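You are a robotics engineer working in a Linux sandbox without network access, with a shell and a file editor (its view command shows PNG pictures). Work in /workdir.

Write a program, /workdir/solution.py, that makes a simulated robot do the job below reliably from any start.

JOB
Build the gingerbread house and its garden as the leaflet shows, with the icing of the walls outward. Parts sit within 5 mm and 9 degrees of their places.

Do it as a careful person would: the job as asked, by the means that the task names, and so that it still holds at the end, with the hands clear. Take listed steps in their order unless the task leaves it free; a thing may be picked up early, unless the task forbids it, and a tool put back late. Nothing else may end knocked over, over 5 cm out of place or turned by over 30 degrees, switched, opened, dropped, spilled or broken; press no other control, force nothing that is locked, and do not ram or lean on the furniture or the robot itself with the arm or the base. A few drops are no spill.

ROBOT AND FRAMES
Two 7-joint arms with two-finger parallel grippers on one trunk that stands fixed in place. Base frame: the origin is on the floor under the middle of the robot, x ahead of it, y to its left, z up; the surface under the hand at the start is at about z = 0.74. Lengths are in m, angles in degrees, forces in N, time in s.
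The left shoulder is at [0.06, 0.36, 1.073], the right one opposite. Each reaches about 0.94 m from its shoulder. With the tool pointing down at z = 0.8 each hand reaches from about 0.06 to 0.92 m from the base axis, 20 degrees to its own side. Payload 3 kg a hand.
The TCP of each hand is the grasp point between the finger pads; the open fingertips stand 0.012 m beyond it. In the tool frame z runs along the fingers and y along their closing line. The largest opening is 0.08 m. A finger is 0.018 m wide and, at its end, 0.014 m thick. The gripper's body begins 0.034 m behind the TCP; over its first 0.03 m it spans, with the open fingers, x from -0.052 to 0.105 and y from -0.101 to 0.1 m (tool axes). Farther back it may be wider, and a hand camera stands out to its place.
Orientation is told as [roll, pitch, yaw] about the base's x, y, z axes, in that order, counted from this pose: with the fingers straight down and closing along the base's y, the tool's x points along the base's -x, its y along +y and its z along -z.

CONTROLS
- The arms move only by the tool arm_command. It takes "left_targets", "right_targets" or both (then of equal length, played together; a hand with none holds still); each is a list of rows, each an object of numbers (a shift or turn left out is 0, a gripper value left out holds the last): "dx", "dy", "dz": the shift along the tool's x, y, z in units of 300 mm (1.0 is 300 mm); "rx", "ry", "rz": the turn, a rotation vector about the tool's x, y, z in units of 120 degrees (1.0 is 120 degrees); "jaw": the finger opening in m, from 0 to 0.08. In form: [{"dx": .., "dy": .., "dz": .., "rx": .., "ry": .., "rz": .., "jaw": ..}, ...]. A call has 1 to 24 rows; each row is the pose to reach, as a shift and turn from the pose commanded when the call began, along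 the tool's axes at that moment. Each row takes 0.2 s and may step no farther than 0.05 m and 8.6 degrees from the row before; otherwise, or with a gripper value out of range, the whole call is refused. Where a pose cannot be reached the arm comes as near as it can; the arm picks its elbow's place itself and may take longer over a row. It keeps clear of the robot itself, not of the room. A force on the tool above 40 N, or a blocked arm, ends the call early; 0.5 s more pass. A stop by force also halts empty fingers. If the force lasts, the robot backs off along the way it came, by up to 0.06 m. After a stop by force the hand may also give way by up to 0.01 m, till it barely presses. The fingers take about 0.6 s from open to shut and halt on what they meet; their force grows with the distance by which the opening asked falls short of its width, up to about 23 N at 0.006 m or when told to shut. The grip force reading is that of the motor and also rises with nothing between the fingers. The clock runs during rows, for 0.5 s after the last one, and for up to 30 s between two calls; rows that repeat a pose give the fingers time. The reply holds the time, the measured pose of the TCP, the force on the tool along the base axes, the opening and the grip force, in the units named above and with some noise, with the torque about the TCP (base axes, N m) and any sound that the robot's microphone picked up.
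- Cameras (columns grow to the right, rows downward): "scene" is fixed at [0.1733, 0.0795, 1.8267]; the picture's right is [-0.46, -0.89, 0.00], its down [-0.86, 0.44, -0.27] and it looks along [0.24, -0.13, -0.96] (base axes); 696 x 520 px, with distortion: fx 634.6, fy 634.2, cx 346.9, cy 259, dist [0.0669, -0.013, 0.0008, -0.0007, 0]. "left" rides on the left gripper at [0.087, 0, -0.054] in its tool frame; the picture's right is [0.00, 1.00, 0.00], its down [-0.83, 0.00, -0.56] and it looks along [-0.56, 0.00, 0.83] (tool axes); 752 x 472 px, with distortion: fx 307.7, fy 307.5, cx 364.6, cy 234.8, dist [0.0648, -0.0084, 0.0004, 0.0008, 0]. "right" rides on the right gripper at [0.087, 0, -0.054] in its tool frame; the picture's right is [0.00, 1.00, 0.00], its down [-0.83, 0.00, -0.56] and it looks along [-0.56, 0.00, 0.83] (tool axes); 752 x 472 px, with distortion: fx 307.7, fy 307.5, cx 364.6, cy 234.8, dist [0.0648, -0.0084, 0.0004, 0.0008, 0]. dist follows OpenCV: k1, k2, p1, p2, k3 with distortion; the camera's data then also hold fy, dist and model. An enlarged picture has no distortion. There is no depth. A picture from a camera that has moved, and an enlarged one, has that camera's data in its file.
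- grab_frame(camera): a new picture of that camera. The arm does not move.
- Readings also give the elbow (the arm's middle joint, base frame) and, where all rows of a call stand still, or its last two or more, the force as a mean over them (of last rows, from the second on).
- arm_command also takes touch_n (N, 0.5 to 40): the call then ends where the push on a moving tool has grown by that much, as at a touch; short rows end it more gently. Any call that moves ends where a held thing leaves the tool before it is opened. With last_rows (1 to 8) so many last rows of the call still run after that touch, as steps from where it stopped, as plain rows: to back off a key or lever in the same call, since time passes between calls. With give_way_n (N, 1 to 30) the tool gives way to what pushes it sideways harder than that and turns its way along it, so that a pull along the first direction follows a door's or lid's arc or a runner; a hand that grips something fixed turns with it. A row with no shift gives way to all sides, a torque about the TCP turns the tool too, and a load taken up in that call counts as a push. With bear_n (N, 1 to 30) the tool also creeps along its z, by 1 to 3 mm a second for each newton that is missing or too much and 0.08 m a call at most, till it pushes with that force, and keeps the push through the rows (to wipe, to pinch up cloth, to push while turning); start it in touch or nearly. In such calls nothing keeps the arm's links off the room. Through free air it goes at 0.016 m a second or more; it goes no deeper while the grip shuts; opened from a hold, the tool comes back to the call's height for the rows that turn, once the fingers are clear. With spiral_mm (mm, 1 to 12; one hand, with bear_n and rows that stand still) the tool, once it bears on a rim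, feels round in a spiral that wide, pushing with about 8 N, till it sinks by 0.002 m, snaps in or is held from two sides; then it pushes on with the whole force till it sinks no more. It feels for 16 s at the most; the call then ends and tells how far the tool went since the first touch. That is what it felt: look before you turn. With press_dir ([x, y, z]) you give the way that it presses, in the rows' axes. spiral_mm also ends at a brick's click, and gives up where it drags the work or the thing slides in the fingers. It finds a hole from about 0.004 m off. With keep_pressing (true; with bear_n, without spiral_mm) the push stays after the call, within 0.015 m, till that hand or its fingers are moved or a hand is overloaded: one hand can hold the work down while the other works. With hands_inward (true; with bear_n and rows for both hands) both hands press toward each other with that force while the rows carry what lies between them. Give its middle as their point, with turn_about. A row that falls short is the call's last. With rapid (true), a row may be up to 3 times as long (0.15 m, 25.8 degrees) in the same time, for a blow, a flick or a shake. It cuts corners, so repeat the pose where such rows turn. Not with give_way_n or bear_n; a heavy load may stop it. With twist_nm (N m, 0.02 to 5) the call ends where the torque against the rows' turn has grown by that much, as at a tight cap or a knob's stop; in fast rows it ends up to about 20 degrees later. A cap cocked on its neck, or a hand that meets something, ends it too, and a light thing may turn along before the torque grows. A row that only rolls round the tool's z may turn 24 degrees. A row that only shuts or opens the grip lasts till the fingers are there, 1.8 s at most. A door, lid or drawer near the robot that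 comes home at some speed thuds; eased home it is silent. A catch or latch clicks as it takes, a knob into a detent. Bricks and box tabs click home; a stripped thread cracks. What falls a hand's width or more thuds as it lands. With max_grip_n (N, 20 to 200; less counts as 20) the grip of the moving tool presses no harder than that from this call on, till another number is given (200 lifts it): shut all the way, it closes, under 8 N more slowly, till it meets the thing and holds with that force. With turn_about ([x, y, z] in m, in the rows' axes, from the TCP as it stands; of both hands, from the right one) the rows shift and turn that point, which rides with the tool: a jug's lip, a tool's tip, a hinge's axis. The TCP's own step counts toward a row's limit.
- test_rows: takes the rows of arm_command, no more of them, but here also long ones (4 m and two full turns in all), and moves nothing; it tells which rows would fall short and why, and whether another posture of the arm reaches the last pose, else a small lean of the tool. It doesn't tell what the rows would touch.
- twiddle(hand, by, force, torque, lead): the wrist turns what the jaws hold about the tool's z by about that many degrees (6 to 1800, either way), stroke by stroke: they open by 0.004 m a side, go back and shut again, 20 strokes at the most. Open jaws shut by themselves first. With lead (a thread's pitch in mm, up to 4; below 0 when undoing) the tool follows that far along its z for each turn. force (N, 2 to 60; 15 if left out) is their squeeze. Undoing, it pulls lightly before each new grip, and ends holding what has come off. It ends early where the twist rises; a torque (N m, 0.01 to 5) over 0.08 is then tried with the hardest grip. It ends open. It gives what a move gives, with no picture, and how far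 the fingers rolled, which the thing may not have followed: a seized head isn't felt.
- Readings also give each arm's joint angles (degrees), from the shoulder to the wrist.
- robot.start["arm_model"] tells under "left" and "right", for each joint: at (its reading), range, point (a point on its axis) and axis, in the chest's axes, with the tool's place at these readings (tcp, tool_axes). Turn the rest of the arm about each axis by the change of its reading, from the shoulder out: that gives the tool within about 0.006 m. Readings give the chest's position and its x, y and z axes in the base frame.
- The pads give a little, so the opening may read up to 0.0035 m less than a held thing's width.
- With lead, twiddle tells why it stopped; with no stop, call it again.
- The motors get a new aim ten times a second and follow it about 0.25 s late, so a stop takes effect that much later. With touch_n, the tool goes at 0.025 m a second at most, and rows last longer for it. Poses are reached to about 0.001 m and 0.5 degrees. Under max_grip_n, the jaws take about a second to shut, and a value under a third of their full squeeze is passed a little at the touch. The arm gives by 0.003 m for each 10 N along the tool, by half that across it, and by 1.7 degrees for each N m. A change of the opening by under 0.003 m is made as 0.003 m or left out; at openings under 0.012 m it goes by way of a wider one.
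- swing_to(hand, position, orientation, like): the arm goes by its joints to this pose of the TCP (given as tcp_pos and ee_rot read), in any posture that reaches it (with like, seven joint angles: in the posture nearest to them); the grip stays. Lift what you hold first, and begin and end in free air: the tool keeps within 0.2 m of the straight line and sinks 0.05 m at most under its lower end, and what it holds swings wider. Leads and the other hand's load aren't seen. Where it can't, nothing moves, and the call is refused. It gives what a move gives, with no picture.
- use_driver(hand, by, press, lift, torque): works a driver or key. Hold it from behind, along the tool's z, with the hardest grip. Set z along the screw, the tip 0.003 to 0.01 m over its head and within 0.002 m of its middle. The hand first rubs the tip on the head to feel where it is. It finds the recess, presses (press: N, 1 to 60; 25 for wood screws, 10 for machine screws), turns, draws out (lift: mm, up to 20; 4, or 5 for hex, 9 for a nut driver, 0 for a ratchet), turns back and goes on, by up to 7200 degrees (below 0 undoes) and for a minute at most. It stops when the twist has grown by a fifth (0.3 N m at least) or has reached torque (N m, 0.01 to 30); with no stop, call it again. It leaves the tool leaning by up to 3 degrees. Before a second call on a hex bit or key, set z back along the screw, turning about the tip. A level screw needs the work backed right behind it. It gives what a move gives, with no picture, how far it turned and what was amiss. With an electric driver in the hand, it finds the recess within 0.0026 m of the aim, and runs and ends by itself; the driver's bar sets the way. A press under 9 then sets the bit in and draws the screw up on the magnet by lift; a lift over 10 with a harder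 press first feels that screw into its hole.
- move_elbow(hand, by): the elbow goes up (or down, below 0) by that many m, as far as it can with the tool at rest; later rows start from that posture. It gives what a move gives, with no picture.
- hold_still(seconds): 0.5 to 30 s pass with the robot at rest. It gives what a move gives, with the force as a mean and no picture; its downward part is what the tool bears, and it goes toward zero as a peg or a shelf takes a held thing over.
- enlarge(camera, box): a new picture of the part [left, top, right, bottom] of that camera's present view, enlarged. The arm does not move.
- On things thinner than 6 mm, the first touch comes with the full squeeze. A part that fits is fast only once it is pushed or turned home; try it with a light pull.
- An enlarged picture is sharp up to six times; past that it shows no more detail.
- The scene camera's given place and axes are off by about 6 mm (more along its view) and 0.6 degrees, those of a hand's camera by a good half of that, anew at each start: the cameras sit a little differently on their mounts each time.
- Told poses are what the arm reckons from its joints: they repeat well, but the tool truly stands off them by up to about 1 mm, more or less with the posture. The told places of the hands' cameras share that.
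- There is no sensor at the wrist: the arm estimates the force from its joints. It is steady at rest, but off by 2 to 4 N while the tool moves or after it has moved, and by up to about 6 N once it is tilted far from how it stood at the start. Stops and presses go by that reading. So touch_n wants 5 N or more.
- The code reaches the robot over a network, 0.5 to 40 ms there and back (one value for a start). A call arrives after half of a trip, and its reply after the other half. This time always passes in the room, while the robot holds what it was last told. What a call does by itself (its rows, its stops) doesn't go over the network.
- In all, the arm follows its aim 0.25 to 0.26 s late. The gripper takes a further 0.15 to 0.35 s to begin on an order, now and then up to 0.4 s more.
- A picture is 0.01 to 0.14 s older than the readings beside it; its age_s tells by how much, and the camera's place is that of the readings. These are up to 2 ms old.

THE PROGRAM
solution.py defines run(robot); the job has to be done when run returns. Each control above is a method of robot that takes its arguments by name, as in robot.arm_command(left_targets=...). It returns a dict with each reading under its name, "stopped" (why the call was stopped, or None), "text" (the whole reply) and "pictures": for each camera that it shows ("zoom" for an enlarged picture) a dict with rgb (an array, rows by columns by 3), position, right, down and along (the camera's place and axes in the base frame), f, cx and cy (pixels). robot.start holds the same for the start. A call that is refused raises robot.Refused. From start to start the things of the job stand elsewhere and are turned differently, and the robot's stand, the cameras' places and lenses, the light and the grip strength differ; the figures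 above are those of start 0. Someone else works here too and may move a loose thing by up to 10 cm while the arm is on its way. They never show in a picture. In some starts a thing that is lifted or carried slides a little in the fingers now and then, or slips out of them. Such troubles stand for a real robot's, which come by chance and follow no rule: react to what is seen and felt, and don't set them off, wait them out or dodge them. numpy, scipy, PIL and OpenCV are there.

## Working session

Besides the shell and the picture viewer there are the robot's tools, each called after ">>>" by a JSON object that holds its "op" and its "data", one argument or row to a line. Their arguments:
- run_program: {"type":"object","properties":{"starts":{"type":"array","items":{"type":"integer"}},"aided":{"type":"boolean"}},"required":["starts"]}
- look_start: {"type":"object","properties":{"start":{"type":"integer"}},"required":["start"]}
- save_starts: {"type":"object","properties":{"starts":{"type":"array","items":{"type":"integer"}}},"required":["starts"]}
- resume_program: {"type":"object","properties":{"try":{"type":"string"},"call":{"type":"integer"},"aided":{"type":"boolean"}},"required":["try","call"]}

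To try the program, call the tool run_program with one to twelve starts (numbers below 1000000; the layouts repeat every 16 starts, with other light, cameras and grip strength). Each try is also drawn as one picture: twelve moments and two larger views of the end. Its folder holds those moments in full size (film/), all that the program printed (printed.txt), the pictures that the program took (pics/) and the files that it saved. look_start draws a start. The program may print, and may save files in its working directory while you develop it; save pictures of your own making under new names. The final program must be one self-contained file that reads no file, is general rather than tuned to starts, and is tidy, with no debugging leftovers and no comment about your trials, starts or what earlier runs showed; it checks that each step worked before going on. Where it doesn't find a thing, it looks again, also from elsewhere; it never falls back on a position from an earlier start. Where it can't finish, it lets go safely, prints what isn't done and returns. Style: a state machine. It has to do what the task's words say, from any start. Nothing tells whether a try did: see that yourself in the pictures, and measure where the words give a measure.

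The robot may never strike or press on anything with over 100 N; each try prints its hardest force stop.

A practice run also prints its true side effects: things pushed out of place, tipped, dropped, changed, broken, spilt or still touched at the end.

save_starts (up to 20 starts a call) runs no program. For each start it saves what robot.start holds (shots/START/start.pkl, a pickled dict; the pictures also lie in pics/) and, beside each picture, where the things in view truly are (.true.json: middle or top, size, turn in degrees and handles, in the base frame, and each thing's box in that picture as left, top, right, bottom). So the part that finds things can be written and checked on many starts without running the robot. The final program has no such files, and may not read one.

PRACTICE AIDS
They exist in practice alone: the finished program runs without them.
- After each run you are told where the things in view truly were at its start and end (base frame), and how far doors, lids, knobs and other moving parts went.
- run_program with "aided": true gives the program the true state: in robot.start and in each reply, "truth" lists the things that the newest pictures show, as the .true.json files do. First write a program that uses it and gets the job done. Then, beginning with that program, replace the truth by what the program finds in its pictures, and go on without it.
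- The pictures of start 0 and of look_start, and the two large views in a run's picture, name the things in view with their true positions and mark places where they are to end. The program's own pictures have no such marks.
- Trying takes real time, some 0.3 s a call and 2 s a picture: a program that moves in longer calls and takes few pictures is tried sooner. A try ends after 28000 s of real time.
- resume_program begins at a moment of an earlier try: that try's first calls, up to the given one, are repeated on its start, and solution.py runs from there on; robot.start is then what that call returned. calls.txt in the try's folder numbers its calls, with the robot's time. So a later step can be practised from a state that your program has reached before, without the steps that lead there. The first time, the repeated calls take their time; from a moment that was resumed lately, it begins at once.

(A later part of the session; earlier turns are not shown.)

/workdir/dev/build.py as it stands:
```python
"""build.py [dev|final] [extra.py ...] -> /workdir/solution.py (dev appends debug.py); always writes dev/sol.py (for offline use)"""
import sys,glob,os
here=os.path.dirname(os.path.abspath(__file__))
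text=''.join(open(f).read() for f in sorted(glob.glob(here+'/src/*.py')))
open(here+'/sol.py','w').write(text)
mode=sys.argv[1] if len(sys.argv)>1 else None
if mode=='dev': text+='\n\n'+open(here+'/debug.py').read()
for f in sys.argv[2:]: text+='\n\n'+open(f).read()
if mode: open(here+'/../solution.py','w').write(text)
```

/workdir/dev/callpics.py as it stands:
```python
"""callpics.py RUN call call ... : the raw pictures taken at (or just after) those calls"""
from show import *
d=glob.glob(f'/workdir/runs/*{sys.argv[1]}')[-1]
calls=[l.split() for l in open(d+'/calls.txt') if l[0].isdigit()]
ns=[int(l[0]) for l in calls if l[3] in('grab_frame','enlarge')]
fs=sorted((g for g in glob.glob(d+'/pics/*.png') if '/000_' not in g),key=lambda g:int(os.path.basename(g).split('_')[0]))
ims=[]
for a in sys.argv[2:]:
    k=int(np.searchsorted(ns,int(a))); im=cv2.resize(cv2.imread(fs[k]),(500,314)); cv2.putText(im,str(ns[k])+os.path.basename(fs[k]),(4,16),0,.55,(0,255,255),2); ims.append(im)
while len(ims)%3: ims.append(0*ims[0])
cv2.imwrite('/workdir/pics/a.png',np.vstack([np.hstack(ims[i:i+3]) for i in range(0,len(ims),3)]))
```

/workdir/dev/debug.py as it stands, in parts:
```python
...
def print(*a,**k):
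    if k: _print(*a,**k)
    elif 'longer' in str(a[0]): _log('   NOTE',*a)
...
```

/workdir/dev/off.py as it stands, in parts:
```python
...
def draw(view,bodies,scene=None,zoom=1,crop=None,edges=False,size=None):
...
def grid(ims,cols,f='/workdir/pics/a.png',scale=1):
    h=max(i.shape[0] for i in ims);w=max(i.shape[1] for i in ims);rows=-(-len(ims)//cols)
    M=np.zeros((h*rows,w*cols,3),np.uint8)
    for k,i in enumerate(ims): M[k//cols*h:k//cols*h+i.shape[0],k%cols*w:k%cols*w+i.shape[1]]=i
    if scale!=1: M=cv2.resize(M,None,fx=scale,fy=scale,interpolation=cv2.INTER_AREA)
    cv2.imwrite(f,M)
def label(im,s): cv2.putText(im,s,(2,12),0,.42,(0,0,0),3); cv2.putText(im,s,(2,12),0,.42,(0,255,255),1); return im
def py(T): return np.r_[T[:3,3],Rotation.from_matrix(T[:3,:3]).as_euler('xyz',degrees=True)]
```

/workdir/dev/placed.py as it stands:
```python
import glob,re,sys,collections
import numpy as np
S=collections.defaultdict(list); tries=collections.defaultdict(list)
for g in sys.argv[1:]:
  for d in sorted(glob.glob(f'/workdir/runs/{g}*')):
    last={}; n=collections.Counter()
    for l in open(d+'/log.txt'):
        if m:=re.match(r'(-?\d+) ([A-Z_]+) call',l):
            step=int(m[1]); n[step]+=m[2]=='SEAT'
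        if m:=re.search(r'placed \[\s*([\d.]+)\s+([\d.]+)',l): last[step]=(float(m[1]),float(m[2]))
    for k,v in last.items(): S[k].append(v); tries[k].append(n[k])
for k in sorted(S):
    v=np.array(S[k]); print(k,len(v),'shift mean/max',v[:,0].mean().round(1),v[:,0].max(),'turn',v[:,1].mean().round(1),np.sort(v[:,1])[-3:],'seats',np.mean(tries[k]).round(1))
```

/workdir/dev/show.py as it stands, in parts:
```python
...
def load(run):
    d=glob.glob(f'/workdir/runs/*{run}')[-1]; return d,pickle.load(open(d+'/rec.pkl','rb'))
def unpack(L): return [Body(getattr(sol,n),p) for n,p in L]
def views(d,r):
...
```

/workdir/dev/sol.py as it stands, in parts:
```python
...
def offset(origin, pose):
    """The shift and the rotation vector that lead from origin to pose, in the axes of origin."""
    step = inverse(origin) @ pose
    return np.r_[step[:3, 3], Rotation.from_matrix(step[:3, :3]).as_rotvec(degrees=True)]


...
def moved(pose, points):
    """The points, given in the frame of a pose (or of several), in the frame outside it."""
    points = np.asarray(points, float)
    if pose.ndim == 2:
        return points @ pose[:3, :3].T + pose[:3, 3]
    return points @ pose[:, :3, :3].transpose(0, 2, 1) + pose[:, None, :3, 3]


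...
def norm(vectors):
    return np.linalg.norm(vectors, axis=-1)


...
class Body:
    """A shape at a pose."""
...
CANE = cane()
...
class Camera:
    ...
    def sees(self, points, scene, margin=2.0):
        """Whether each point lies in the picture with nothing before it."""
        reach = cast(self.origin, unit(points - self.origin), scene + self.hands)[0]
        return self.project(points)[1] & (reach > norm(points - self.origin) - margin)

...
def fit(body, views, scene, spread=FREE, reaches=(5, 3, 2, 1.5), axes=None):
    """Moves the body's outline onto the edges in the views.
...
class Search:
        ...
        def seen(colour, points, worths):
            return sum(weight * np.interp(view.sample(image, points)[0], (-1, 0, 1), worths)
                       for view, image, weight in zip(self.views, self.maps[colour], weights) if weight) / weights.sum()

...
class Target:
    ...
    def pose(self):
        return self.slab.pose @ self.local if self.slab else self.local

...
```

```bash
cd /workdir; python dev/sum.py 070 | cut -c1-400; python dev/placed.py 070 | cut -c1-300
```

```text
== 070_start142
9@313: r4.6 detour(lollipop) stop(PI329) [PICK: the right hand was held up] r7.3 detour(lollipop) l2.4  [0.7 0.1]s0.4
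11@414: #332refi=0.43 r6.0 #334appr=0.25 r8.6 #336appr=0.26 r6.2 detour(lollipop in hole) MEASURE@463[-0.3 2.4 -1.8 -0.8 -0.3 1.1] l2.6 MEASURE@515[ 0.8 0.3 -1.3 -0.2 1. 0.2]  [2. 4.4]s0.4
17@746: r5.1 detour(red gumdrop) r4.4  [0.9 0.1]s0.8
-1@857: lollipop: no longer in its place
-1@903: lollipop: no longer in its place
END calls 963 cpu 218
== 070_start150
11@364: l8.0 MEASURE@390[ 0.1 0.4 -0.6 -0.2 1.2 0.4] [VERI: does not sit in its place] l1.3  [1.3 2.3]s0
17@657: r3.5 stop(PI674 arm_command row 7 (right hand): the held thing left the tool; the commanded pose is now th) [PICK: the right hand was held up] SEARCH@679 #517fit_=0.00 r3.5  [0.7 0.1]s0.2
END calls 783 cpu 132
== 070_start151
6@233: r5.0 detour(lollipop) r5.2  [0.7 0.4]s-0.3
12@460: r3.2 stop(CA482 swing_to stopped (right hand): the held thing left the tool; the commanded pose is now the) [CARR: the right arm was stopped: stopped (right hand): the held thing left the tool; the commanded pose is n] SEARCH@486 #398fit_=0.00 #399fit_=0.25 #400fit_=0.11 r13.6 chance detour(candy cane) r5.7 MEASURE@543[-2.6 2.6 1.8 3.7 4. 1.4] stop(SE562) stop(SE563) [SEAT: was held up 11 
13@662: DRAG@672 push(red gumdrop [-16.   1.] cost 3.7 way [0. 0.] tool [ 536.9 -306.3  760.8   -3.     1.2   91.8]) r8.6 detour(candy cane) r11.0 relay MEASURE@753[ 0.3 0.1 -4.4 0.3 0. -1.5] stop(SE772)  [2.4 2.6]s0.2
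14@783: r3.0 detour(red gumdrop) r6.6  [1.4 0.1]s0.2
15@846: cpu63.5 r2.9 detour(green gumdrop) r7.0 MEASURE@893[ 0.2 0.3 -2. 0.4 -0.8 0.1]  [1. 0.]s0.2
16@922: r7.8 detour(green gumdrop) r3.6  [1. 0.8]s2.1
17@991: DRAG@1001 drag(red gumdrop [ 3. 16.] cost 4.3 way [0. 0.] tool [ 493.9 -302.1  776.6   -0.7  -21.6   80.8]) stop(DR1009) r16.0 chance detour(red gumdrop) stop(PI1041) [PICK: the right hand was held up] r18.5 chance detour(red gumdrop) stop(PI1061) [PICK: the right hand was held up] DRAG@1073 drag(red gumdrop [-12.  10.] cost 3.9 way [0. 0.] tool [ 492.5 -295.1  774.4   -0.3   -0.8  103.1])
-1@1296: lollipop: no longer in its place upper tree half: no longer in its place
END calls 1402 cpu 367
== 070_start152
4@168: SEARCH@168 #191fit_=0.49 #192fit_=0.38 r1.6  [0.7 0.7]s0.4
12@414: #400fit_=0.42 r1.8 MEASURE@435[ 1.9 -1. -0.1 -1.2 -2.4 -0.1]  [0.9 2.3]s-0.8
14@514: r6.3 #477appr=0.00 #478refi=0.00 SEARCH@538 #487fit_=0.00 #488fit_=0.00 r6.9  [0.7 0. ]s0.2
END calls 739 cpu 177
== 070_start153
11@368: r3.4 detour(lollipop) r6.1 stop(CA414 arm_command row 15 (right hand): the held thing left the tool; the commanded pose is now t) [CARR: the right hand was held up] SEARCH@419 #337fit_=0.01 l2.7 [VERI: does not sit in its place] r3.2 MEASURE@489[ 0.4 -0.5 -0.2 0.1 -1.6 -0.3] [VERI: does not sit in its place] r4.5  [3. 5.]s0
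-1@829: lollipop: no longer in its place
11@851: r3.6 chance  [1. 1.3]s0
END calls 890 cpu 205
== 070_start154
0@60: r2.3 detour(lollipop) stop(CA79) [CARR: the right hand was held up] MEASURE@83[-2.2 0.8 -2.1 0.9 0.6 -1.4] stop(AL98) [ALIG: the right hand was held up] MEASURE@102[-1.1 0.5 -1.5 1.9 2.5 -3. ] stop(AL117) [ALIG: the right hand was held up] MEASURE@121[-1.4 0.6 -1.4 1.3 2.3 -1.4] stop(AL140) [ALIG: the right hand was held up] MEASURE@146[-1.9 1.1 -1. 3.7 5.7 -1.3] stop(AL163) [ALIG: the right
2@358: l0.8 stop(CA368 arm_command row 6 (left hand): the held thing left the tool; the commanded pose is now the) [CARR: the left hand was held up] SEARCH@372 #318fit_=0.00 #319fit_=0.00 #320fit_=0.00 l5.0 chance  [0.5 1. ]s0.8
3@419: DRAG@427 drag(side wall [110. -93.] cost -9.5 way [0. 0.] tool [590.1 421.2 789.   17.4  -1.9  95.4]) #357refi=0.00 #359fit_=0.01 #360fit_=0.00 #361fit_=0.00 FLIPPED side wall l7.7 relay MEASURE@493[-1.2 -0.2 -0.3 -0.3 -1.1 -0.5]  [0.9 1.1]s-0.0
11@627: #508refi=0.07 r6.3 detour(lollipop) r4.2 chance MEASURE@682[ 0.1 -0.2 0.3 0.6 0.1 -0.9]  [0.5 1.1]s0.1
13@768: #611fit_=0.49 r1.0 MEASURE@788[-1.8 -0.4 0.5 -0.7 2.4 -1.5]  [1.3 1. ]s0.6
17@918: cpu27.5 r9.9  [0.3 0. ]s-0.1
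19@987: l5.6 stop(SE1003) stop(SE1004) [SEAT: was held up 4 mm over its place] MEASURE@1008[-0.6 -0.6 -0.3 -0.4 -0.8 0.4] stop(SE1026) stop(SE1027)  [0.7 1.3]s3.2
END calls 1050 cpu 227
== 070_start155
2@108: l0.6 stop(SE130) stop(SE131) [SEAT: was held up 8 mm over its place] MEASURE@137[-0.7 -0.6 -0.5 0. -0.1 -0.2]  [1. 0.8]s0.4
11@394: r4.1 detour(lollipop) r5.6 MEASURE@443[ 0.2 0.3 0. 0.2 -0.3 0.1]  [1.8 4.4]s-0.1
15@615: r3.6 detour(green gumdrop) r8.1 detour(green gumdrop) r6.8  [0.8 0. ]s-0.1
16@702: r9.1 detour(green gumdrop) r2.9  [0.8 0.2]s0.2
-1@841: lollipop: no longer in its place
11@862: r2.3 [VERI: does not sit in its place] r1.8 [VERI: does not sit in its place] r1.1  [0.7 1.3]s0
END calls 960 cpu 191
== 070_start156
6@246: r5.4 detour(lollipop) #233appr=0.48 r4.6  [0.5 0.5]s0.4
14@591: r6.5 MEASURE@613[ 1.7 -0.1 -0. 0.9 -4.8 0.7]  [1.4 0.1]s0.2
16@675: r7.7 detour(green gumdrop) r3.0  [0.9 0. ]s-0.6
END calls 833 cpu 130
0 7 shift mean/max 0.5 0.7 turn 0.7 [0.7 0.8 0.9] seats 1.0
1 8 shift mean/max 0.6 1.0 turn 0.5 [0.6 0.7 0.7] seats 1.0
2 8 shift mean/max 0.8 1.2 turn 0.6 [0.8 1.  1.2] seats 1.1
3 8 shift mean/max 0.8 1.2 turn 0.7 [0.8 0.9 1.1] seats 1.0
4 7 shift mean/max 0.5 0.7 turn 0.5 [0.6 0.7 0.7] seats 1.0
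5 7 shift mean/max 0.8 1.1 turn 0.3 [0.4 0.6 0.7] seats 1.0
6 7 shift mean/max 0.5 0.7 turn 0.4 [0.5 0.6 0.7] seats 1.3
7 8 shift mean/max 0.8 1.1 turn 0.9 [1.3 1.4 1.5] seats 1.0
8 8 shift mean/max 0.9 1.5 turn 1.1 [1.3 1.4 1.7] seats 1.0
9 8 shift mean/max 1.2 2.0 turn 0.5 [0.5 0.7 0.9] seats 1.2
10 8 shift mean/max 1.3 1.9 turn 0.9 [1.2 1.4 1.7] seats 1.0
11 8 shift mean/max 1.1 1.7 turn 1.6 [1.9 2.3 2.5] seats 1.5
12 8 shift mean/max 1.1 1.6 turn 2.1 [2.3 2.7 2.9] seats 1.6
13 8 shift mean/max 1.6 2.4 turn 2.5 [2.8 2.9 4.6] seats 1.1
14 8 shift mean/max 1.0 1.5 turn 0.1 [0.1 0.1 0.1] seats 1.1
15 8 shift mean/max 0.9 1.5 turn 0.1 [0.1 0.1 0.3] seats 1.4
16 8 shift mean/max 0.8 1.0 turn 0.2 [0.2 0.2 0.8] seats 1.4
17 8 shift mean/max 0.6 0.9 turn 0.1 [0.1 0.1 0.2] seats 1.4
18 8 shift mean/max 0.8 1.6 turn 0.6 [0.7 0.8 1.1] seats 1.0
19 8 shift mean/max 0.7 1.3 turn 0.7 [0.8 1.2 1.3] seats 1.1
```

```bash
cd /workdir; grep -v "^   #" runs/070_start154/log.txt | head -120 | cut -c1-220
```

```text
-1 SURVEY call 0 clock 0
      at [ 585.6 -321.9  757.8   -0.2   -0.1   56.7] rivals []
      at [ 567.6 -212.7  758.     0.2    0.1  -90.2] rivals []
      at [ 477.4 -265.1  764.4 -157.    90.   -67. ] rivals []
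      at [ 533.7 -119.4  774.4  -34.2   77.4 -170.4] rivals []
      at [ 460.1 -129.9  739.7    0.     0.     3.2] rivals [(0.88, 180), (0.68, 92)]
      at [ 557.9 -143.7  739.7    0.     0.    30.3] rivals [(0.84, 180), (0.84, 92)]
      at [ 557.9 -143.7  739.7    0.     0.    30.3] rivals [(0.84, 180), (0.84, 92)]
      at [ 365.9 -107.8  739.7   -0.    -0.    23.2] rivals [(0.87, 180), (0.83, 92)]
      at [ 377.4 -340.2  757.5    0.    -0.    17.3] rivals [(0.99, 180), (0.65, 92)]
   cpu 47.4
0 CHOOSE call 60 clock 81
0 STUDY call 60 clock 81
      at [ 533.2 -119.6  774.9   -9.5   54.5 -145.1] rivals []
0 PLAN call 67 clock 121
   lollipop right cost 2.3 w 10 hold [  -4.    0.    4.    0.   65. -180.] gap 7 tool [ 532.8 -120.7  780.5    5.6   10.1   43.7]
   NOTE detour(lollipop)
0 PICK call 67 clock 121
   opening 9.2 squeeze 18 width 10
0 CARRY call 76 clock 142
   STOP 79 arm_command row 11 (right hand): the force on the tool changed by as much as was asked; the commanded pose now lies on the row's line, as far along as the tool got [array([-0.3, -0.3,  1.3]), array([-0.4, -1.9
   SETBACK the right hand was held up
0 RECOVER call 79 clock 149
0 CARRY call 80 clock 150
   cost 3.6 gap 7 drop 0.8 height 32 tool [ 392.3 -281.7  777.4    0.   -12.2  135. ]
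0 ALIGN call 81 clock 151
0 MEASURE call 83 clock 152
   held [-2.2  0.8 -2.1  0.9  0.6 -1.4]
0 ALIGN call 95 clock 169
   STOP 98 arm_command row 2 (right hand): the force on the tool changed by as much as was asked; the commanded pose now lies on the row's line, as far along as the tool got [array([-1.6,  0.3,  0.1]), array([-0.4, -1. ,
   SETBACK the right hand was held up
0 RECOVER call 98 clock 171
0 CARRY call 99 clock 172
   cost 4.0 gap 7 drop 0.8 height 32 tool [ 393.5 -284.   775.7   -1.1  -11.6  136.5]
0 ALIGN call 100 clock 173
0 MEASURE call 102 clock 174
   held [-1.1  0.5 -1.5  1.9  2.5 -3. ]
0 ALIGN call 113 clock 188
   STOP 117 arm_command row 2 (right hand): the force on the tool changed by as much as was asked; the commanded pose now lies on the row's line, as far along as the tool got [array([-0.9,  0.8,  1.2]), array([-0.2, -1. 
   SETBACK the right hand was held up
0 RECOVER call 117 clock 192
0 CARRY call 118 clock 192
   cost 4.3 gap 7 drop 0.8 height 32 tool [ 393.  -283.1  776.8   -2.5   -9.6  138. ]
0 ALIGN call 119 clock 193
0 MEASURE call 121 clock 194
   held [-1.4  0.6 -1.4  1.3  2.3 -1.4]
0 ALIGN call 136 clock 219
   STOP 140 arm_command row 3 (right hand): the force on the tool changed by as much as was asked; the commanded pose now lies on the row's line, as far along as the tool got [array([-2.1, -0.2,  1.4]), array([ 0. , -1. 
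   SETBACK the right hand was held up
0 RECOVER call 140 clock 222
0 CARRY call 141 clock 223
   cost 4.0 gap 7 drop 4 height 32 tool [ 535.9 -355.2  776.5   -1.    -9.9 -178.2]
0 ALIGN call 144 clock 230
0 MEASURE call 146 clock 231
   cpu 4.5
   held [-1.9  1.1 -1.   3.7  5.7 -1.3]
0 ALIGN call 159 clock 260
   STOP 163 arm_command row 4 (right hand): the force on the tool changed by as much as was asked; the commanded pose now lies on the row's line, as far along as the tool got [array([-2.5, -0.3, -0.5]), array([-0.9, -1. 
   SETBACK the right hand was held up
0 RECOVER call 163 clock 264
0 CARRY call 164 clock 264
   cost 4.0 gap 7 drop 4 height 32 tool [ 535.5 -355.4  776.2   -0.2   -6.5 -176. ]
0 ALIGN call 165 clock 266
0 MEASURE call 167 clock 267
   cpu 6.1
   held [-1.9  0.6 -0.9  2.1  5.5 -1.3]
0 ALIGN call 182 clock 305
   STOP 186 arm_command row 4 (right hand): the force on the tool changed by as much as was asked; the commanded pose now lies on the row's line, as far along as the tool got [array([-2.5, -0.6,  0.1]), array([ 0.1, -0.6
   SETBACK the right hand was held up
0 RECOVER call 186 clock 309
0 CARRY call 187 clock 310
   cost 3.9 gap 7 drop 4 height 32 tool [ 535.4 -355.2  776.2   -0.7   -6.7 -177.6]
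0 ALIGN call 188 clock 311
0 MEASURE call 190 clock 312
   cpu 5.2
   held [-1.9  0.4 -1.2  1.   7.  -0.4]
0 ALIGN call 205 clock 350
   STOP 209 arm_command row 5 (right hand): the force on the tool changed by as much as was asked; the commanded pose now lies on the row's line, as far along as the tool got [array([-1.5, -1.4, -0.3]), array([-0.4, -1.5
   SETBACK the right hand was held up
0 RECOVER call 209 clock 354
0 CARRY call 210 clock 354
   cost 3.8 gap 7 drop 4 height 32 tool [ 535.5 -354.9  776.4   -0.1   -5.2 -178.9]
0 ALIGN call 211 clock 356
0 MEASURE call 213 clock 357
   cpu 5.4
   held [-1.1 -0.2 -1.3  2.   8.3 -1. ]
0 ALIGN call 227 clock 391
   STOP 231 arm_command row 6 (right hand): the force on the tool changed by as much as was asked; the commanded pose now lies on the row's line, as far along as the tool got [array([-0.4, -0.2,  0.5]), array([-0.5, -1.4
   SETBACK the right hand was held up
0 RECOVER call 231 clock 395
0 CARRY call 232 clock 396
   cost 3.2 gap 7 drop 4 height 32 tool [ 535.3 -354.4  777.3   -0.4   -3.9 -177.8]
0 ALIGN call 233 clock 397
0 MEASURE call 235 clock 398
   cpu 4.8
   held [-1.9  0.2 -0.8  1.2 15.  -0.5]
0 ALIGN call 250 clock 434
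   STOP 254 arm_command row 7 (right hand): the force on the tool changed by as much as was asked; the commanded pose now lies on the row's line, as far along as the tool got [array([-0.2,  1.4,  0.2]), array([ 0.5, -1.2
   SETBACK the right hand was held up
0 RECOVER call 254 clock 438
0 CARRY call 255 clock 439
   cost 3.4 gap 7 drop 4 height 32 tool [ 534.6 -354.8  776.7   -0.1    2.8 -178.7]
0 ALIGN call 256 clock 440
0 MEASURE call 258 clock 442
   cpu 3.2
   held [-1.2  0.3 -0.9  1.  13.6 -0.7]
0 ALIGN call 271 clock 470
   STOP 275 arm_command row 7 (right hand): the force on the tool changed by as much as was asked; the commanded pose now lies on the row's line, as far along as the tool got [array([-1.4, -0.6,  1.3]), array([-0.9, -1.3
   SETBACK the right hand was held up
0 RECOVER call 275 clock 475
0 CARRY call 276 clock 476
   cost 3.0 gap 7 drop 2 height 32 tool [ 534.6 -354.9  777.3   -0.3    1.4 -178.8]
0 ALIGN call 277 clock 477
0 MEASURE call 279 clock 478
   held [-2.   0.5 -0.9  1.6 11.  -0.6]
0 ALIGN call 292 clock 504
   STOP 296 arm_command row 7 (right hand): the force on the tool changed by as much as was asked; the commanded pose now lies on the row's line, as far along as the tool got [array([-1.2,  1.6, -0.4]), array([-1.7, -0.8
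   SETBACK the right hand was held up
0 RECOVER call 296 clock 508
0 CARRY call 297 clock 509
```

```bash
cd /workdir; sed -n '/0 STUDY call 60/,/0 RECOVER call 98/p' runs/070_start154/log.txt | cut -c1-330; sed -n '/^7[0-9] /p;/^9[5-9] /p' runs/070_start154/calls.txt | cut -c1-250; cd dev; python build.py; python callpics.py 070_start154 63 67 71 82 84 89 93 96
```

```text
0 STUDY call 60 clock 81
   #97 refine LOLLIPOP v[63, 67] q=0.76/0.77 s46 d=[ -0.4  -0.2   0.6   1.  -24.6   1.2]
      at [ 533.2 -119.6  774.9   -9.5   54.5 -145.1] rivals []
0 PLAN call 67 clock 121
   lollipop right cost 2.3 w 10 hold [  -4.    0.    4.    0.   65. -180.] gap 7 tool [ 532.8 -120.7  780.5    5.6   10.1   43.7]
   NOTE detour(lollipop)
0 PICK call 67 clock 121
   #98 approach LOLLIPOP v[72] q=1.00/1.00 s28 d=[ 0.4  0.3  0.4  0.   0.1 -0.1]
   opening 9.2 squeeze 18 width 10
0 CARRY call 76 clock 142
   STOP 79 arm_command row 11 (right hand): the force on the tool changed by as much as was asked; the commanded pose now lies on the row's line, as far along as the tool got [array([-0.3, -0.3,  1.3]), array([-0.4, -1.9,  0.5])]
   SETBACK the right hand was held up
0 RECOVER call 79 clock 149
0 CARRY call 80 clock 150
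   cost 3.6 gap 7 drop 0.8 height 32 tool [ 392.3 -281.7  777.4    0.   -12.2  135. ]
0 ALIGN call 81 clock 151
   #99 has_turned LOLLIPOP v[83] q=0.63/0.63 s18 d=[-0.2  0.1 -0.5 -0.   0.1  0. ]
   #100 rival LOLLIPOP v[83] q=0.60/0.60 s18 d=[ 1.   0.1 -0.5 -0.1 -2.7  0.1]
   #101 rival LOLLIPOP v[83] q=0.66/0.66 s17 d=[-2.3  0.1 -1.6  0.   7.5  0.1]
0 MEASURE call 83 clock 152
   #102 anchor BASE v[90] q=0.00/0.00 s0 d=[-0. -0.  0. -0.  0. -0.]
   #103 anchor BASE v[95] q=0.00/0.00 s0 d=[-0. -0.  0. -0.  0. -0.]
   #104 refit LOLLIPOP v[95, 90, 86] q=0.41/0.74 s45 d=[-2.2  0.8 -2.1  0.9  0.6 -1.4]
   #105 refit LOLLIPOP v[95, 90, 86] q=0.28/0.40 s36 d=[-7.3  0.2  1.1 -0.6  2.7 -0.4]
   #106 refit LOLLIPOP v[95, 90, 86] q=0.13/0.31 s11 d=[-3.9  0.5  1.6 -0.5 -0.4  1.2]
   #107 refit LOLLIPOP v[95, 90, 86] q=0.41/0.33 s51 d=[ 0.5  0.   0.2 -2.8 -5.2  0.1]
   #108 refit LOLLIPOP v[95, 90, 86] q=0.38/0.58 s48 d=[-0.5  1.1 -1.5  3.  -0.1 -1.3]
   #109 refit LOLLIPOP v[95, 90, 86] q=0.37/0.57 s59 d=[ -3.6   0.5  -1.4  -0.8 -26.7  -1.1]
   #110 refit LOLLIPOP v[95, 90, 86] q=0.37/0.49 s57 d=[ -5.5   0.7  -1.6   0.4 -16.1  -0.9]
   held [-2.2  0.8 -2.1  0.9  0.6 -1.4]
0 ALIGN call 95 clock 169
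   #111 has_turned LOLLIPOP v[97] q=0.60/0.60 s15 d=[ 0.9 -0.2  0.1  0.  -0.2 -0.1]
   #112 rival LOLLIPOP v[97] q=0.62/0.62 s17 d=[ 3.3 -0.1  0.4  0.2 -5.2  0.1]
   #113 rival LOLLIPOP v[97] q=0.72/0.72 s17 d=[-0.3 -0.2 -1.   0.1  0.6 -0. ]
   #114 rival LOLLIPOP v[97] q=0.57/0.57 s29 d=[ -1.3  -0.3   0.2   0.4 -11.8   0.1]
   STOP 98 arm_command row 2 (right hand): the force on the tool changed by as much as was asked; the commanded pose now lies on the row's line, as far along as the tool got [array([-1.6,  0.3,  0.1]), array([-0.4, -1. ,  0.6])]
   SETBACK the right hand was held up
0 RECOVER call 98 clock 171
70 132.8 s swing_to
71 133.8 s hold_still
72 133.9 s enlarge
73 135.8 s arm_command
74 137.9 s arm_command
75 139.8 s arm_command
76 141.8 s arm_command
77 142.9 s arm_command
78 146.5 s swing_to
79 149.3 s arm_command
95 168.7 s enlarge
96 170.2 s hold_still
97 170.2 s grab_frame
98 171.3 s arm_command
99 172.1 s arm_command
```

```bash
cd /workdir/dev; python show.py 070_start154 97 98 99 104 111
```

```text
(no output)
```

View /workdir/pics/a.png

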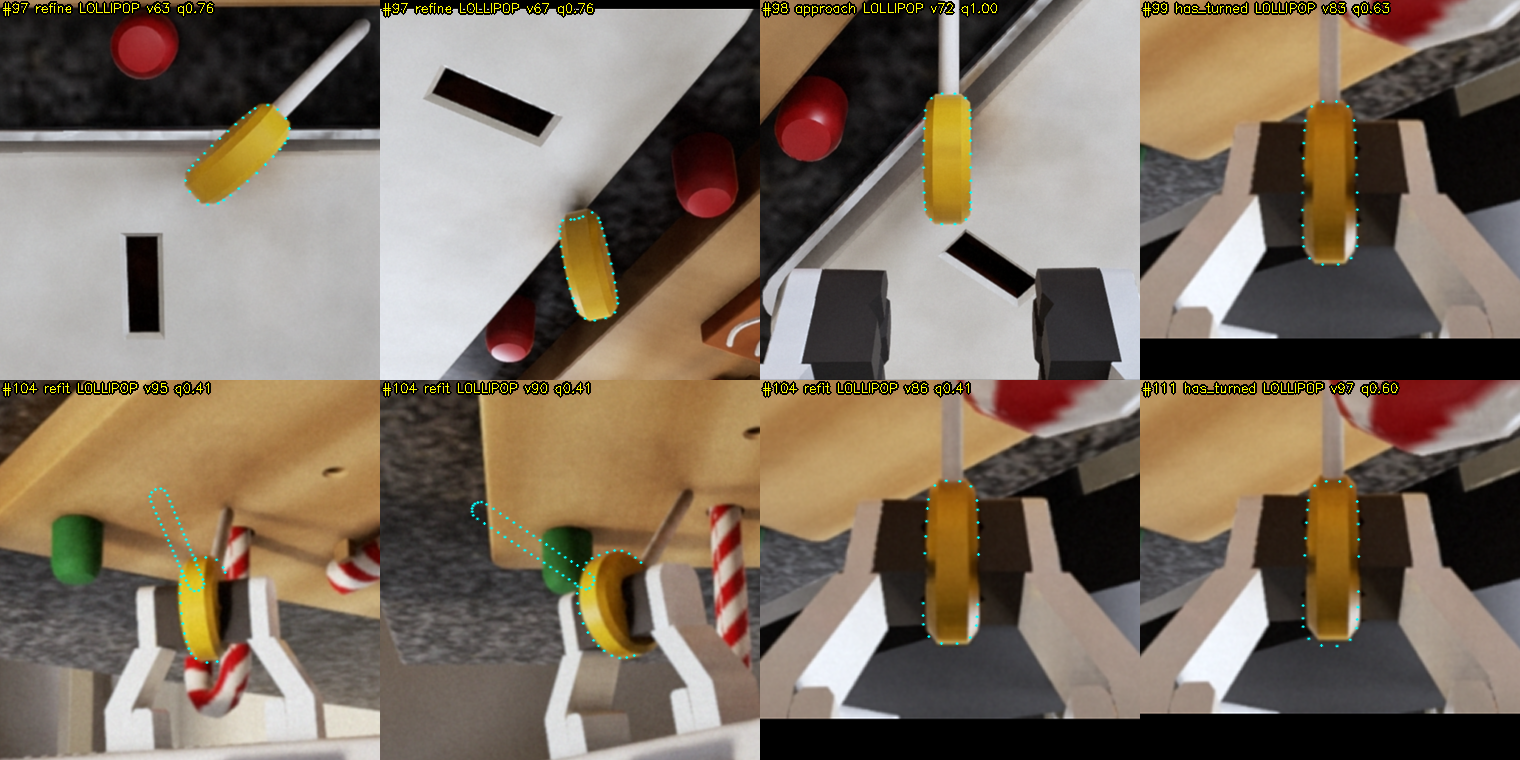

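```bash
cd /workdir; sed -n '/^12 CHOOSE/,$p' runs/070_start154/log.txt | grep -E "CANE|^1[2-9] (PICK|SEAT|RELEASE|VERIFY)|INSPECT|STOP|placed|cost|opening" | cut -c1-200
```

```text
   #564 fit_part CANE v[719, 723] q=0.78/0.62 s109 d=[ 0.5  1.5  0.2  1.5 -0.1 -0.2]
   candy cane right cost 1.8 w 9.8 hold [ 4.  0. 48.  0. 15.  0.] gap 7 tool [ 429.3 -328.3  805.8    0.7   18.4  -89.8]
12 PICK call 723 clock 1230
   #565 approach CANE v[728] q=0.86/0.86 s93 d=[ 0.  -0.7  0.2 -0.4  0.   0.9]
   opening 9.2 squeeze 21 width 9.8
   cost 0.4 gap 7 drop 1.5 height 46 tool [462.9  96.  807.6  -0.   15.   90. ]
   #568 has_turned CANE v[737] q=0.99/0.99 s61 d=[ 0.7  0.1 -0.7  0.2 -0.9 -0.1]
   #569 rival CANE v[737] q=0.58/0.58 s26 d=[-0.3 -0.  -1.6  0.  -0.8 -0.1]
   #570 rival CANE v[737] q=0.96/0.96 s36 d=[ 1.7  0.7 -1.9  0.8 -5.4 -0. ]
   #571 rival CANE v[737] q=0.94/0.94 s57 d=[ 13.8   0.1   0.4   0.2 -17.1  -0.1]
   #572 rival CANE v[737] q=0.63/0.63 s42 d=[  9.1   0.6   2.7   0.7 -10.6  -0. ]
   #577 refit CANE v[749, 744, 740] q=0.88/0.90 s139 d=[-0.1 -0.4 -0.3  0.4 -0.6  0.5]
   #578 refit CANE v[749, 744, 740] q=0.82/0.92 s140 d=[ 1.3 -0.3  5.2  0.6  0.2  1.1]
   #579 refit CANE v[749, 744, 740] q=0.63/0.68 s91 d=[ 2.4 -0.5  3.7 -0.2 -0.1  0.7]
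   #580 refit CANE v[749, 744, 740] q=0.64/0.86 s68 d=[-0.5  0.1 -3.6  0.6 -3.2 -0.5]
   #581 refit CANE v[749, 744, 740] q=0.60/0.90 s70 d=[ 3.8  0.4 -7.   1.4 -3.   0.9]
   #582 refit CANE v[749, 744, 740] q=0.65/0.73 s92 d=[ 7.3 -1.   0.6 -0.5 -8.9 -0.7]
   #583 refit CANE v[749, 744, 740] q=0.56/0.57 s86 d=[-0.7 -0.7  3.6  0.  -1.   1.4]
   #586 has_turned CANE v[751] q=0.93/0.93 s59 d=[ 1.   0.4 -0.3 -0.  -0.9 -0. ]
   #587 rival CANE v[751] q=0.67/0.67 s37 d=[-1.4  0.2 -1.8 -0.1 -1.8 -0. ]
   #588 rival CANE v[751] q=0.79/0.79 s41 d=[-4.1  0.3 -0.5 -0.   3.  -0.1]
   #589 rival CANE v[751] q=0.81/0.81 s46 d=[ 10.7   0.5   0.4   0.1 -12.6   0.1]
   #590 rival CANE v[751] q=0.62/0.62 s42 d=[ 10.3   0.3   2.6  -0.1 -12.5  -0. ]
   #593 has_turned CANE v[755] q=0.90/0.90 s57 d=[ 1.1  0.4 -0.3  0.2 -1.  -0.1]
   #594 rival CANE v[755] q=0.75/0.75 s36 d=[-0.6  0.3 -1.7  0.  -2.7 -0. ]
   #595 rival CANE v[755] q=0.85/0.85 s35 d=[ 2.8  0.6 -2.1  0.3 -5.5  0.1]
   #596 rival CANE v[755] q=0.71/0.71 s40 d=[  9.5   0.7   0.4   0.4 -10.8   0.1]
   #597 rival CANE v[755] q=0.59/0.59 s39 d=[ 10.8   0.7   2.7   0.4 -12.4   0.1]
12 SEAT call 755 clock 1285
   #601 has_turned CANE v[761, 759] q=0.80/0.83 s64 d=[ 0.3  0.7  0.2  0.2 -0.1 -0.2]
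   #602 rival CANE v[761, 759] q=0.59/0.68 s33 d=[-9.1  0.5  0.2  0.2  8.2  0.2]
   #603 rival CANE v[761, 759] q=0.81/0.87 s65 d=[-7.3  0.4  1.1  0.   8.1  0. ]
   #604 rival CANE v[761, 759] q=0.64/0.69 s44 d=[ 5.7  0.6  1.2  0.1 -6.   0.2]
   #605 rival CANE v[761, 759] q=0.67/0.62 s50 d=[ 13.3   0.5   2.9   0.  -15.3   0.2]
12 RELEASE call 761 clock 1291
12 VERIFY call 764 clock 1296
   #609 judge CANE v[768, 766] q=0.94/0.89 s104 d=[0.3 0.1 0.5 0.4 0.6 0.3]
   #610 judge CANE v[768, 766] q=1.00/1.00 s115 d=[0.1 0.1 0.9 0.4 1.7 0.4]
   placed [1.  1.8] short 0.4
   #611 fit_part CANE v[772, 776] q=0.49/0.02 s49 d=[ 1.5  0.9  1.1  2.4 -1.5  1.1]
   candy cane right cost 1.0 w 9.8 hold [  4.   0.  48.   0.  15. 180.] gap 7 tool [ 428.  -191.7  807.3   -2.6   12.9   89.4]
13 PICK call 776 clock 1311
   #612 approach CANE v[780] q=0.92/0.92 s78 d=[ 1.1  2.6 -0.   0.8 -0.1 -2.2]
   opening 9.4 squeeze 18 width 9.8
   cost 0.3 gap 7 drop 1.5 height 46 tool [463.  -36.  807.6  -0.   15.   90. ]
   #615 has_turned CANE v[788] q=0.82/0.82 s45 d=[ 0.2 -0.2 -0.  -0.2  0.1 -0.5]
   #616 rival CANE v[788] q=0.75/0.75 s41 d=[ 6.4 -0.1  3.6 -0.  -6.5 -0.5]
   #617 rival CANE v[788] q=0.79/0.79 s42 d=[ 6.6 -0.3  1.  -0.3 -7.7 -0.4]
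   #618 rival CANE v[788] q=0.60/0.60 s41 d=[ 1.8 -0.1 -1.1 -0.1 -1.6 -0.3]
   #619 rival CANE v[788] q=0.58/0.58 s38 d=[-2.7 -0.3 -0.9 -0.3  2.7 -0.2]
   #624 refit CANE v[800, 795, 791] q=0.66/0.85 s101 d=[-1.8 -0.4  0.5 -0.7  2.4 -1.5]
   #625 refit CANE v[800, 795, 791] q=0.64/0.78 s103 d=[-0.8 -0.3  6.5 -0.6  0.9 -1.7]
   #626 refit CANE v[800, 795, 791] q=0.44/0.33 s70 d=[-0.7 -2.   2.8 -0.9  0.8  2. ]
   #627 refit CANE v[800, 795, 791] q=0.57/0.89 s75 d=[ 2.5 -0.5  5.9 -0.7 -1.5 -1.6]
   #628 refit CANE v[800, 795, 791] q=0.57/0.82 s82 d=[ 7.7 -0.6  1.1 -0.7 -9.  -1.4]
   #629 refit CANE v[800, 795, 791] q=0.48/0.64 s70 d=[-7.1 -0.3  2.  -0.6  8.  -0.9]
   #630 refit CANE v[800, 795, 791] q=0.43/0.59 s66 d=[-4.1 -0.3 -1.  -0.7  3.  -1.2]
   #633 has_turned CANE v[802] q=0.84/0.84 s46 d=[-0.7  0.   0.4  0.1  1.  -0. ]
   #634 rival CANE v[802] q=0.79/0.79 s43 d=[ 6.8  0.1  3.9  0.3 -7.2 -0. ]
   #635 rival CANE v[802] q=0.80/0.80 s36 d=[ 2.6  0.   1.6  0.2 -2.5  0. ]
   #636 rival CANE v[802] q=0.61/0.61 s40 d=[ 3.6  0.3 -1.7  0.2 -3.5 -0.1]
   #637 rival CANE v[802] q=0.55/0.55 s36 d=[-3.2 -0.1 -0.5 -0.2  3.4  0.2]
   #640 has_turned CANE v[806] q=0.79/0.79 s44 d=[-0.7  0.1  0.4  0.1  1.  -0. ]
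   #641 rival CANE v[806] q=0.80/0.80 s44 d=[ 6.8  0.1  3.8  0.4 -7.2  0. ]
   #642 rival CANE v[806] q=0.79/0.79 s36 d=[ 2.2  0.   1.6  0.2 -2.   0.1]
   #643 rival CANE v[806] q=0.62/0.62 s42 d=[ 3.8  0.3 -1.7  0.3 -3.8 -0.2]
   #644 rival CANE v[806] q=0.54/0.54 s35 d=[-2.2  0.1 -2.1 -0.   2.   0.1]
13 SEAT call 806 clock 1360
   #648 has_turned CANE v[812, 810] q=0.74/0.83 s54 d=[ 0.2  0.   0.2 -0.  -0.  -0. ]
   #649 rival CANE v[812, 810] q=0.67/0.82 s55 d=[ 6.7  0.1  3.7  0.2 -7.2 -0.2]
   #650 rival CANE v[812, 810] q=0.73/0.78 s50 d=[ 4.2  0.   1.2  0.1 -4.8 -0.1]
   #651 rival CANE v[812, 810] q=0.66/0.68 s52 d=[ 4.7  0.  -1.7 -0.1 -4.3 -0. ]
   #652 rival CANE v[812, 810] q=0.54/0.49 s43 d=[-0.7 -0.2  0.3 -0.3 -0.7  0.3]
13 RELEASE call 812 clock 1367
13 VERIFY call 815 clock 1371
   #656 judge CANE v[819, 817] q=0.94/0.96 s116 d=[-0.1 -0.   0.9 -0.1 -1.   0.2]
   #657 judge CANE v[819, 817] q=0.97/1.00 s126 d=[-0.1 -0.   1.1 -0.2  4.5  0.2]
   placed [1.3 1. ] short 0.6
   red gumdrop right cost 6.4 w 17.5 hold [   4.    0.   21.    0.    0. -180.] gap 7 tool [ 459.6 -134.   760.9    0.1    0.1   83.8]
14 PICK call 827 clock 1386
   opening 15.9 squeeze 10 width 17.5
   cost 3.7 gap 7 drop 0.8 height 18 tool [ 463.9   54.9  774.6    0.    -0.  -105. ]
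14 SEAT call 842 clock 1413
14 RELEASE call 846 clock 1418
14 VERIFY call 849 clock 1422
   placed [0.4 0.1] short -0.4
   green gumdrop right cost 4.1 w 17.5 hold [ 0.  0. 21.  0. 20.  0.] gap 7 tool [ 377.1 -340.4  778.7   -0.1   20.1    6.1]
15 PICK call 860 clock 1441
   opening 15.9 squeeze 10 width 17.5
   cost 2.3 gap 7 drop 2 height 18 tool [462.9   9.  774.6  -0.   20.   90. ]
15 SEAT call 872 clock 1462
15 RELEASE call 876 clock 1467
15 VERIFY call 879 clock 1471
   placed [1.  0.3] short -0.1
   green gumdrop right cost 3.3 w 17.5 hold [ 0.  0. 21.  0. -0.  0.] gap 7 tool [ 365.6 -107.8  760.7    0.     0.2   79.9]
16 PICK call 895 clock 1491
   opening 15.9 squeeze 9 width 17.5
   cost 1.2 gap 7 drop 2 height 18 tool [ 424.9   51.   774.6    0.     0.  -180. ]
16 SEAT call 909 clock 1515
16 RELEASE call 913 clock 1519
16 VERIFY call 916 clock 1523
   placed [0.9 0.1] short -0.3
   red gumdrop right cost 9.9 w 17.5 hold [ 0.  0. 21.  0. 20.  0.] gap 7 tool [ 559.2 -143.9  759.3   -0.    19.9  -92.6]
17 PICK call 926 clock 1536
   opening 15.9 squeeze 10 width 17.5
   cost 2.7 gap 7 drop 2 height 18 tool [ 424.9    9.   774.6    0.    20.  -180. ]
17 SEAT call 942 clock 1599
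17 RELEASE call 946 clock 1603
17 VERIFY call 949 clock 1608
   placed [0.3 0. ] short -0.1
   fence left cost 2.8 w 8 hold [ 0.  0. 22.  0. 30.  0.] gap 7 tool [385.2 271.8 779.4  -2.5  29.6 -91.6]
18 PICK call 951 clock 1609
   opening 6.4 squeeze 24 width 8
   cost 1.1 gap 4 drop 1.5 height 26 tool [425.  -68.  781.6   0.   30.  -90. ]
18 SEAT call 967 clock 1635
18 RELEASE call 971 clock 1641
18 VERIFY call 974 clock 1645
   placed [0.2 0.5] short 0.2
   fence left cost 5.6 w 8 hold [  0.   0.  32.   0.  15. 180.] gap 7 tool [384.7 377.6 788.9   0.9  14.6  89.6]
19 PICK call 987 clock 1664
   opening 6.2 squeeze 23 width 8
   cost 2.2 gap 4 drop 5 height 26 tool [424.8 128.  791.6  -0.   15.   90. ]
19 SEAT call 1001 clock 1689
   STOP 1003 arm_command row 9 (left hand): the force on the tool changed by as much as was asked; the commanded pose now lies on the row's line, as far along as the tool got [array([-0.4, -0.1,  1.3]
   STOP 1004 arm_command row 3 (left hand): the force on the tool changed by as much as was asked; the commanded pose now lies on the row's line, as far along as the tool got [array([-0.6,  0. , -0.1]
   cost 2.1 gap 4 drop 5 height 46 tool [424.8 128.  791.6  -0.   15.   90. ]
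19 SEAT call 1024 clock 1717
   STOP 1026 arm_command row 9 (left hand): the force on the tool changed by as much as was asked; the commanded pose now lies on the row's line, as far along as the tool got [array([-1.2,  0.8,  0. ]
   STOP 1027 arm_command row 4 (left hand): the force on the tool changed by as much as was asked; the commanded pose now lies on the row's line, as far along as the tool got [array([-1. ,  2.1,  0.7]
19 RELEASE call 1031 clock 1725
19 VERIFY call 1034 clock 1729
   placed [0.7 1.3] short 3.2
-1 INSPECT call 1049 clock 1752
```

```bash
cd /workdir/dev; cat > t99.py <<'EOF'
from show import *
d,R=load('070_start154')
r0=R['rec'][656]; pose=r0['pose']; print(py(pose))
ims=[];seen=set()
for k,r in enumerate(R['rec']):
    if k<656 or r['who'] not in('anchor','judge','has_turned'): continue
    for v in views(d,r):
        if v.n in seen: continue
        sc=[b for b in unpack(r['scene'])+[Body(getattr(sol,r['name']),r['pose'])] if not(b.shape is CANE and norm(b.pose[:3,3]-pose[:3,3])<10)]
        b=Body(CANE,pose)
        if v.sees(moved(pose,CANE.core),sc,8).mean()<.5: continue
        seen.add(v.n)
        f=fit(b,[v],sc,(0.7,0.7,1,3,3,10),(5,3,2,1.5),pose)
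        print(r['step'],r['state'],v.n,'q %.2f'%f.quality,offset(pose,f.pose).round(1))
        ims.append(label(draw(v,[b],sc,crop=b,size=250),f"{r['step']} {r['state']} v{v.n}"))
grid(ims[:24],6)
EOF
python t99.py
```

```text
[462.95 -31.87 760.54  -0.08  -0.98 -89.72]
13 verify 819 q 0.93 [ 0.1  0.   0.2 -0.   4.5  0. ]
13 verify 817 q 0.95 [-0.  -1.5  0.6 -0.9 -0.7  2.1]
14 verify 851 q 0.86 [ 0.1 -0.4  0.4 -0.8  2.1 -1.1]
15 align 872 q 1.00 [-0.6  0.1 -0.   0.2  5.6 -0.5]
15 seat 876 q 1.00 [-0.1  0.   0.1 -0.   5.3 -0.6]
15 verify 881 q 1.00 [ 0.  -0.6 -1.  -0.2  4.2  0.6]
15 verify 885 q 0.93 [ 0.1 -0.2  0.2 -1.   4.   0.2]
15 verify 888 q 0.96 [ 0.1 -0.2  0.1 -0.9  4.   0.1]
16 verify 918 q 1.00 [ 0.3 -0.1  0.2 -0.6  2.8  0. ]
17 align 942 q 0.95 [ 0.6 -0.1  0.1 -0.   3.8 -0. ]
17 seat 946 q 1.00 [ 0.6 -0.2  0.1 -0.4  3.  -0.3]
17 verify 951 q 1.00 [ 0.5  0.1 -0.4  0.4  3.9 -0.5]
18 align 967 q 1.00 [ 0.4  0.7 -0.8  0.5  4.1  0.3]
18 seat 971 q 1.00 [ 0.6  0.4 -0.4  0.4  3.3 -0.4]
18 verify 976 q 1.00 [ 0.4  0.3  0.1  1.   3.8 -0.2]
18 verify 983 q 0.68 [ 0.5 -0.1  0.  -0.7  4.5 -1.1]
18 verify 987 q 1.00 [ 0.1  0.1 -0.4 -0.2  4.6 -0.4]
19 verify 1045 q 0.85 [ 0.   0.1 -0.2 -1.2  0.7  9.5]
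```

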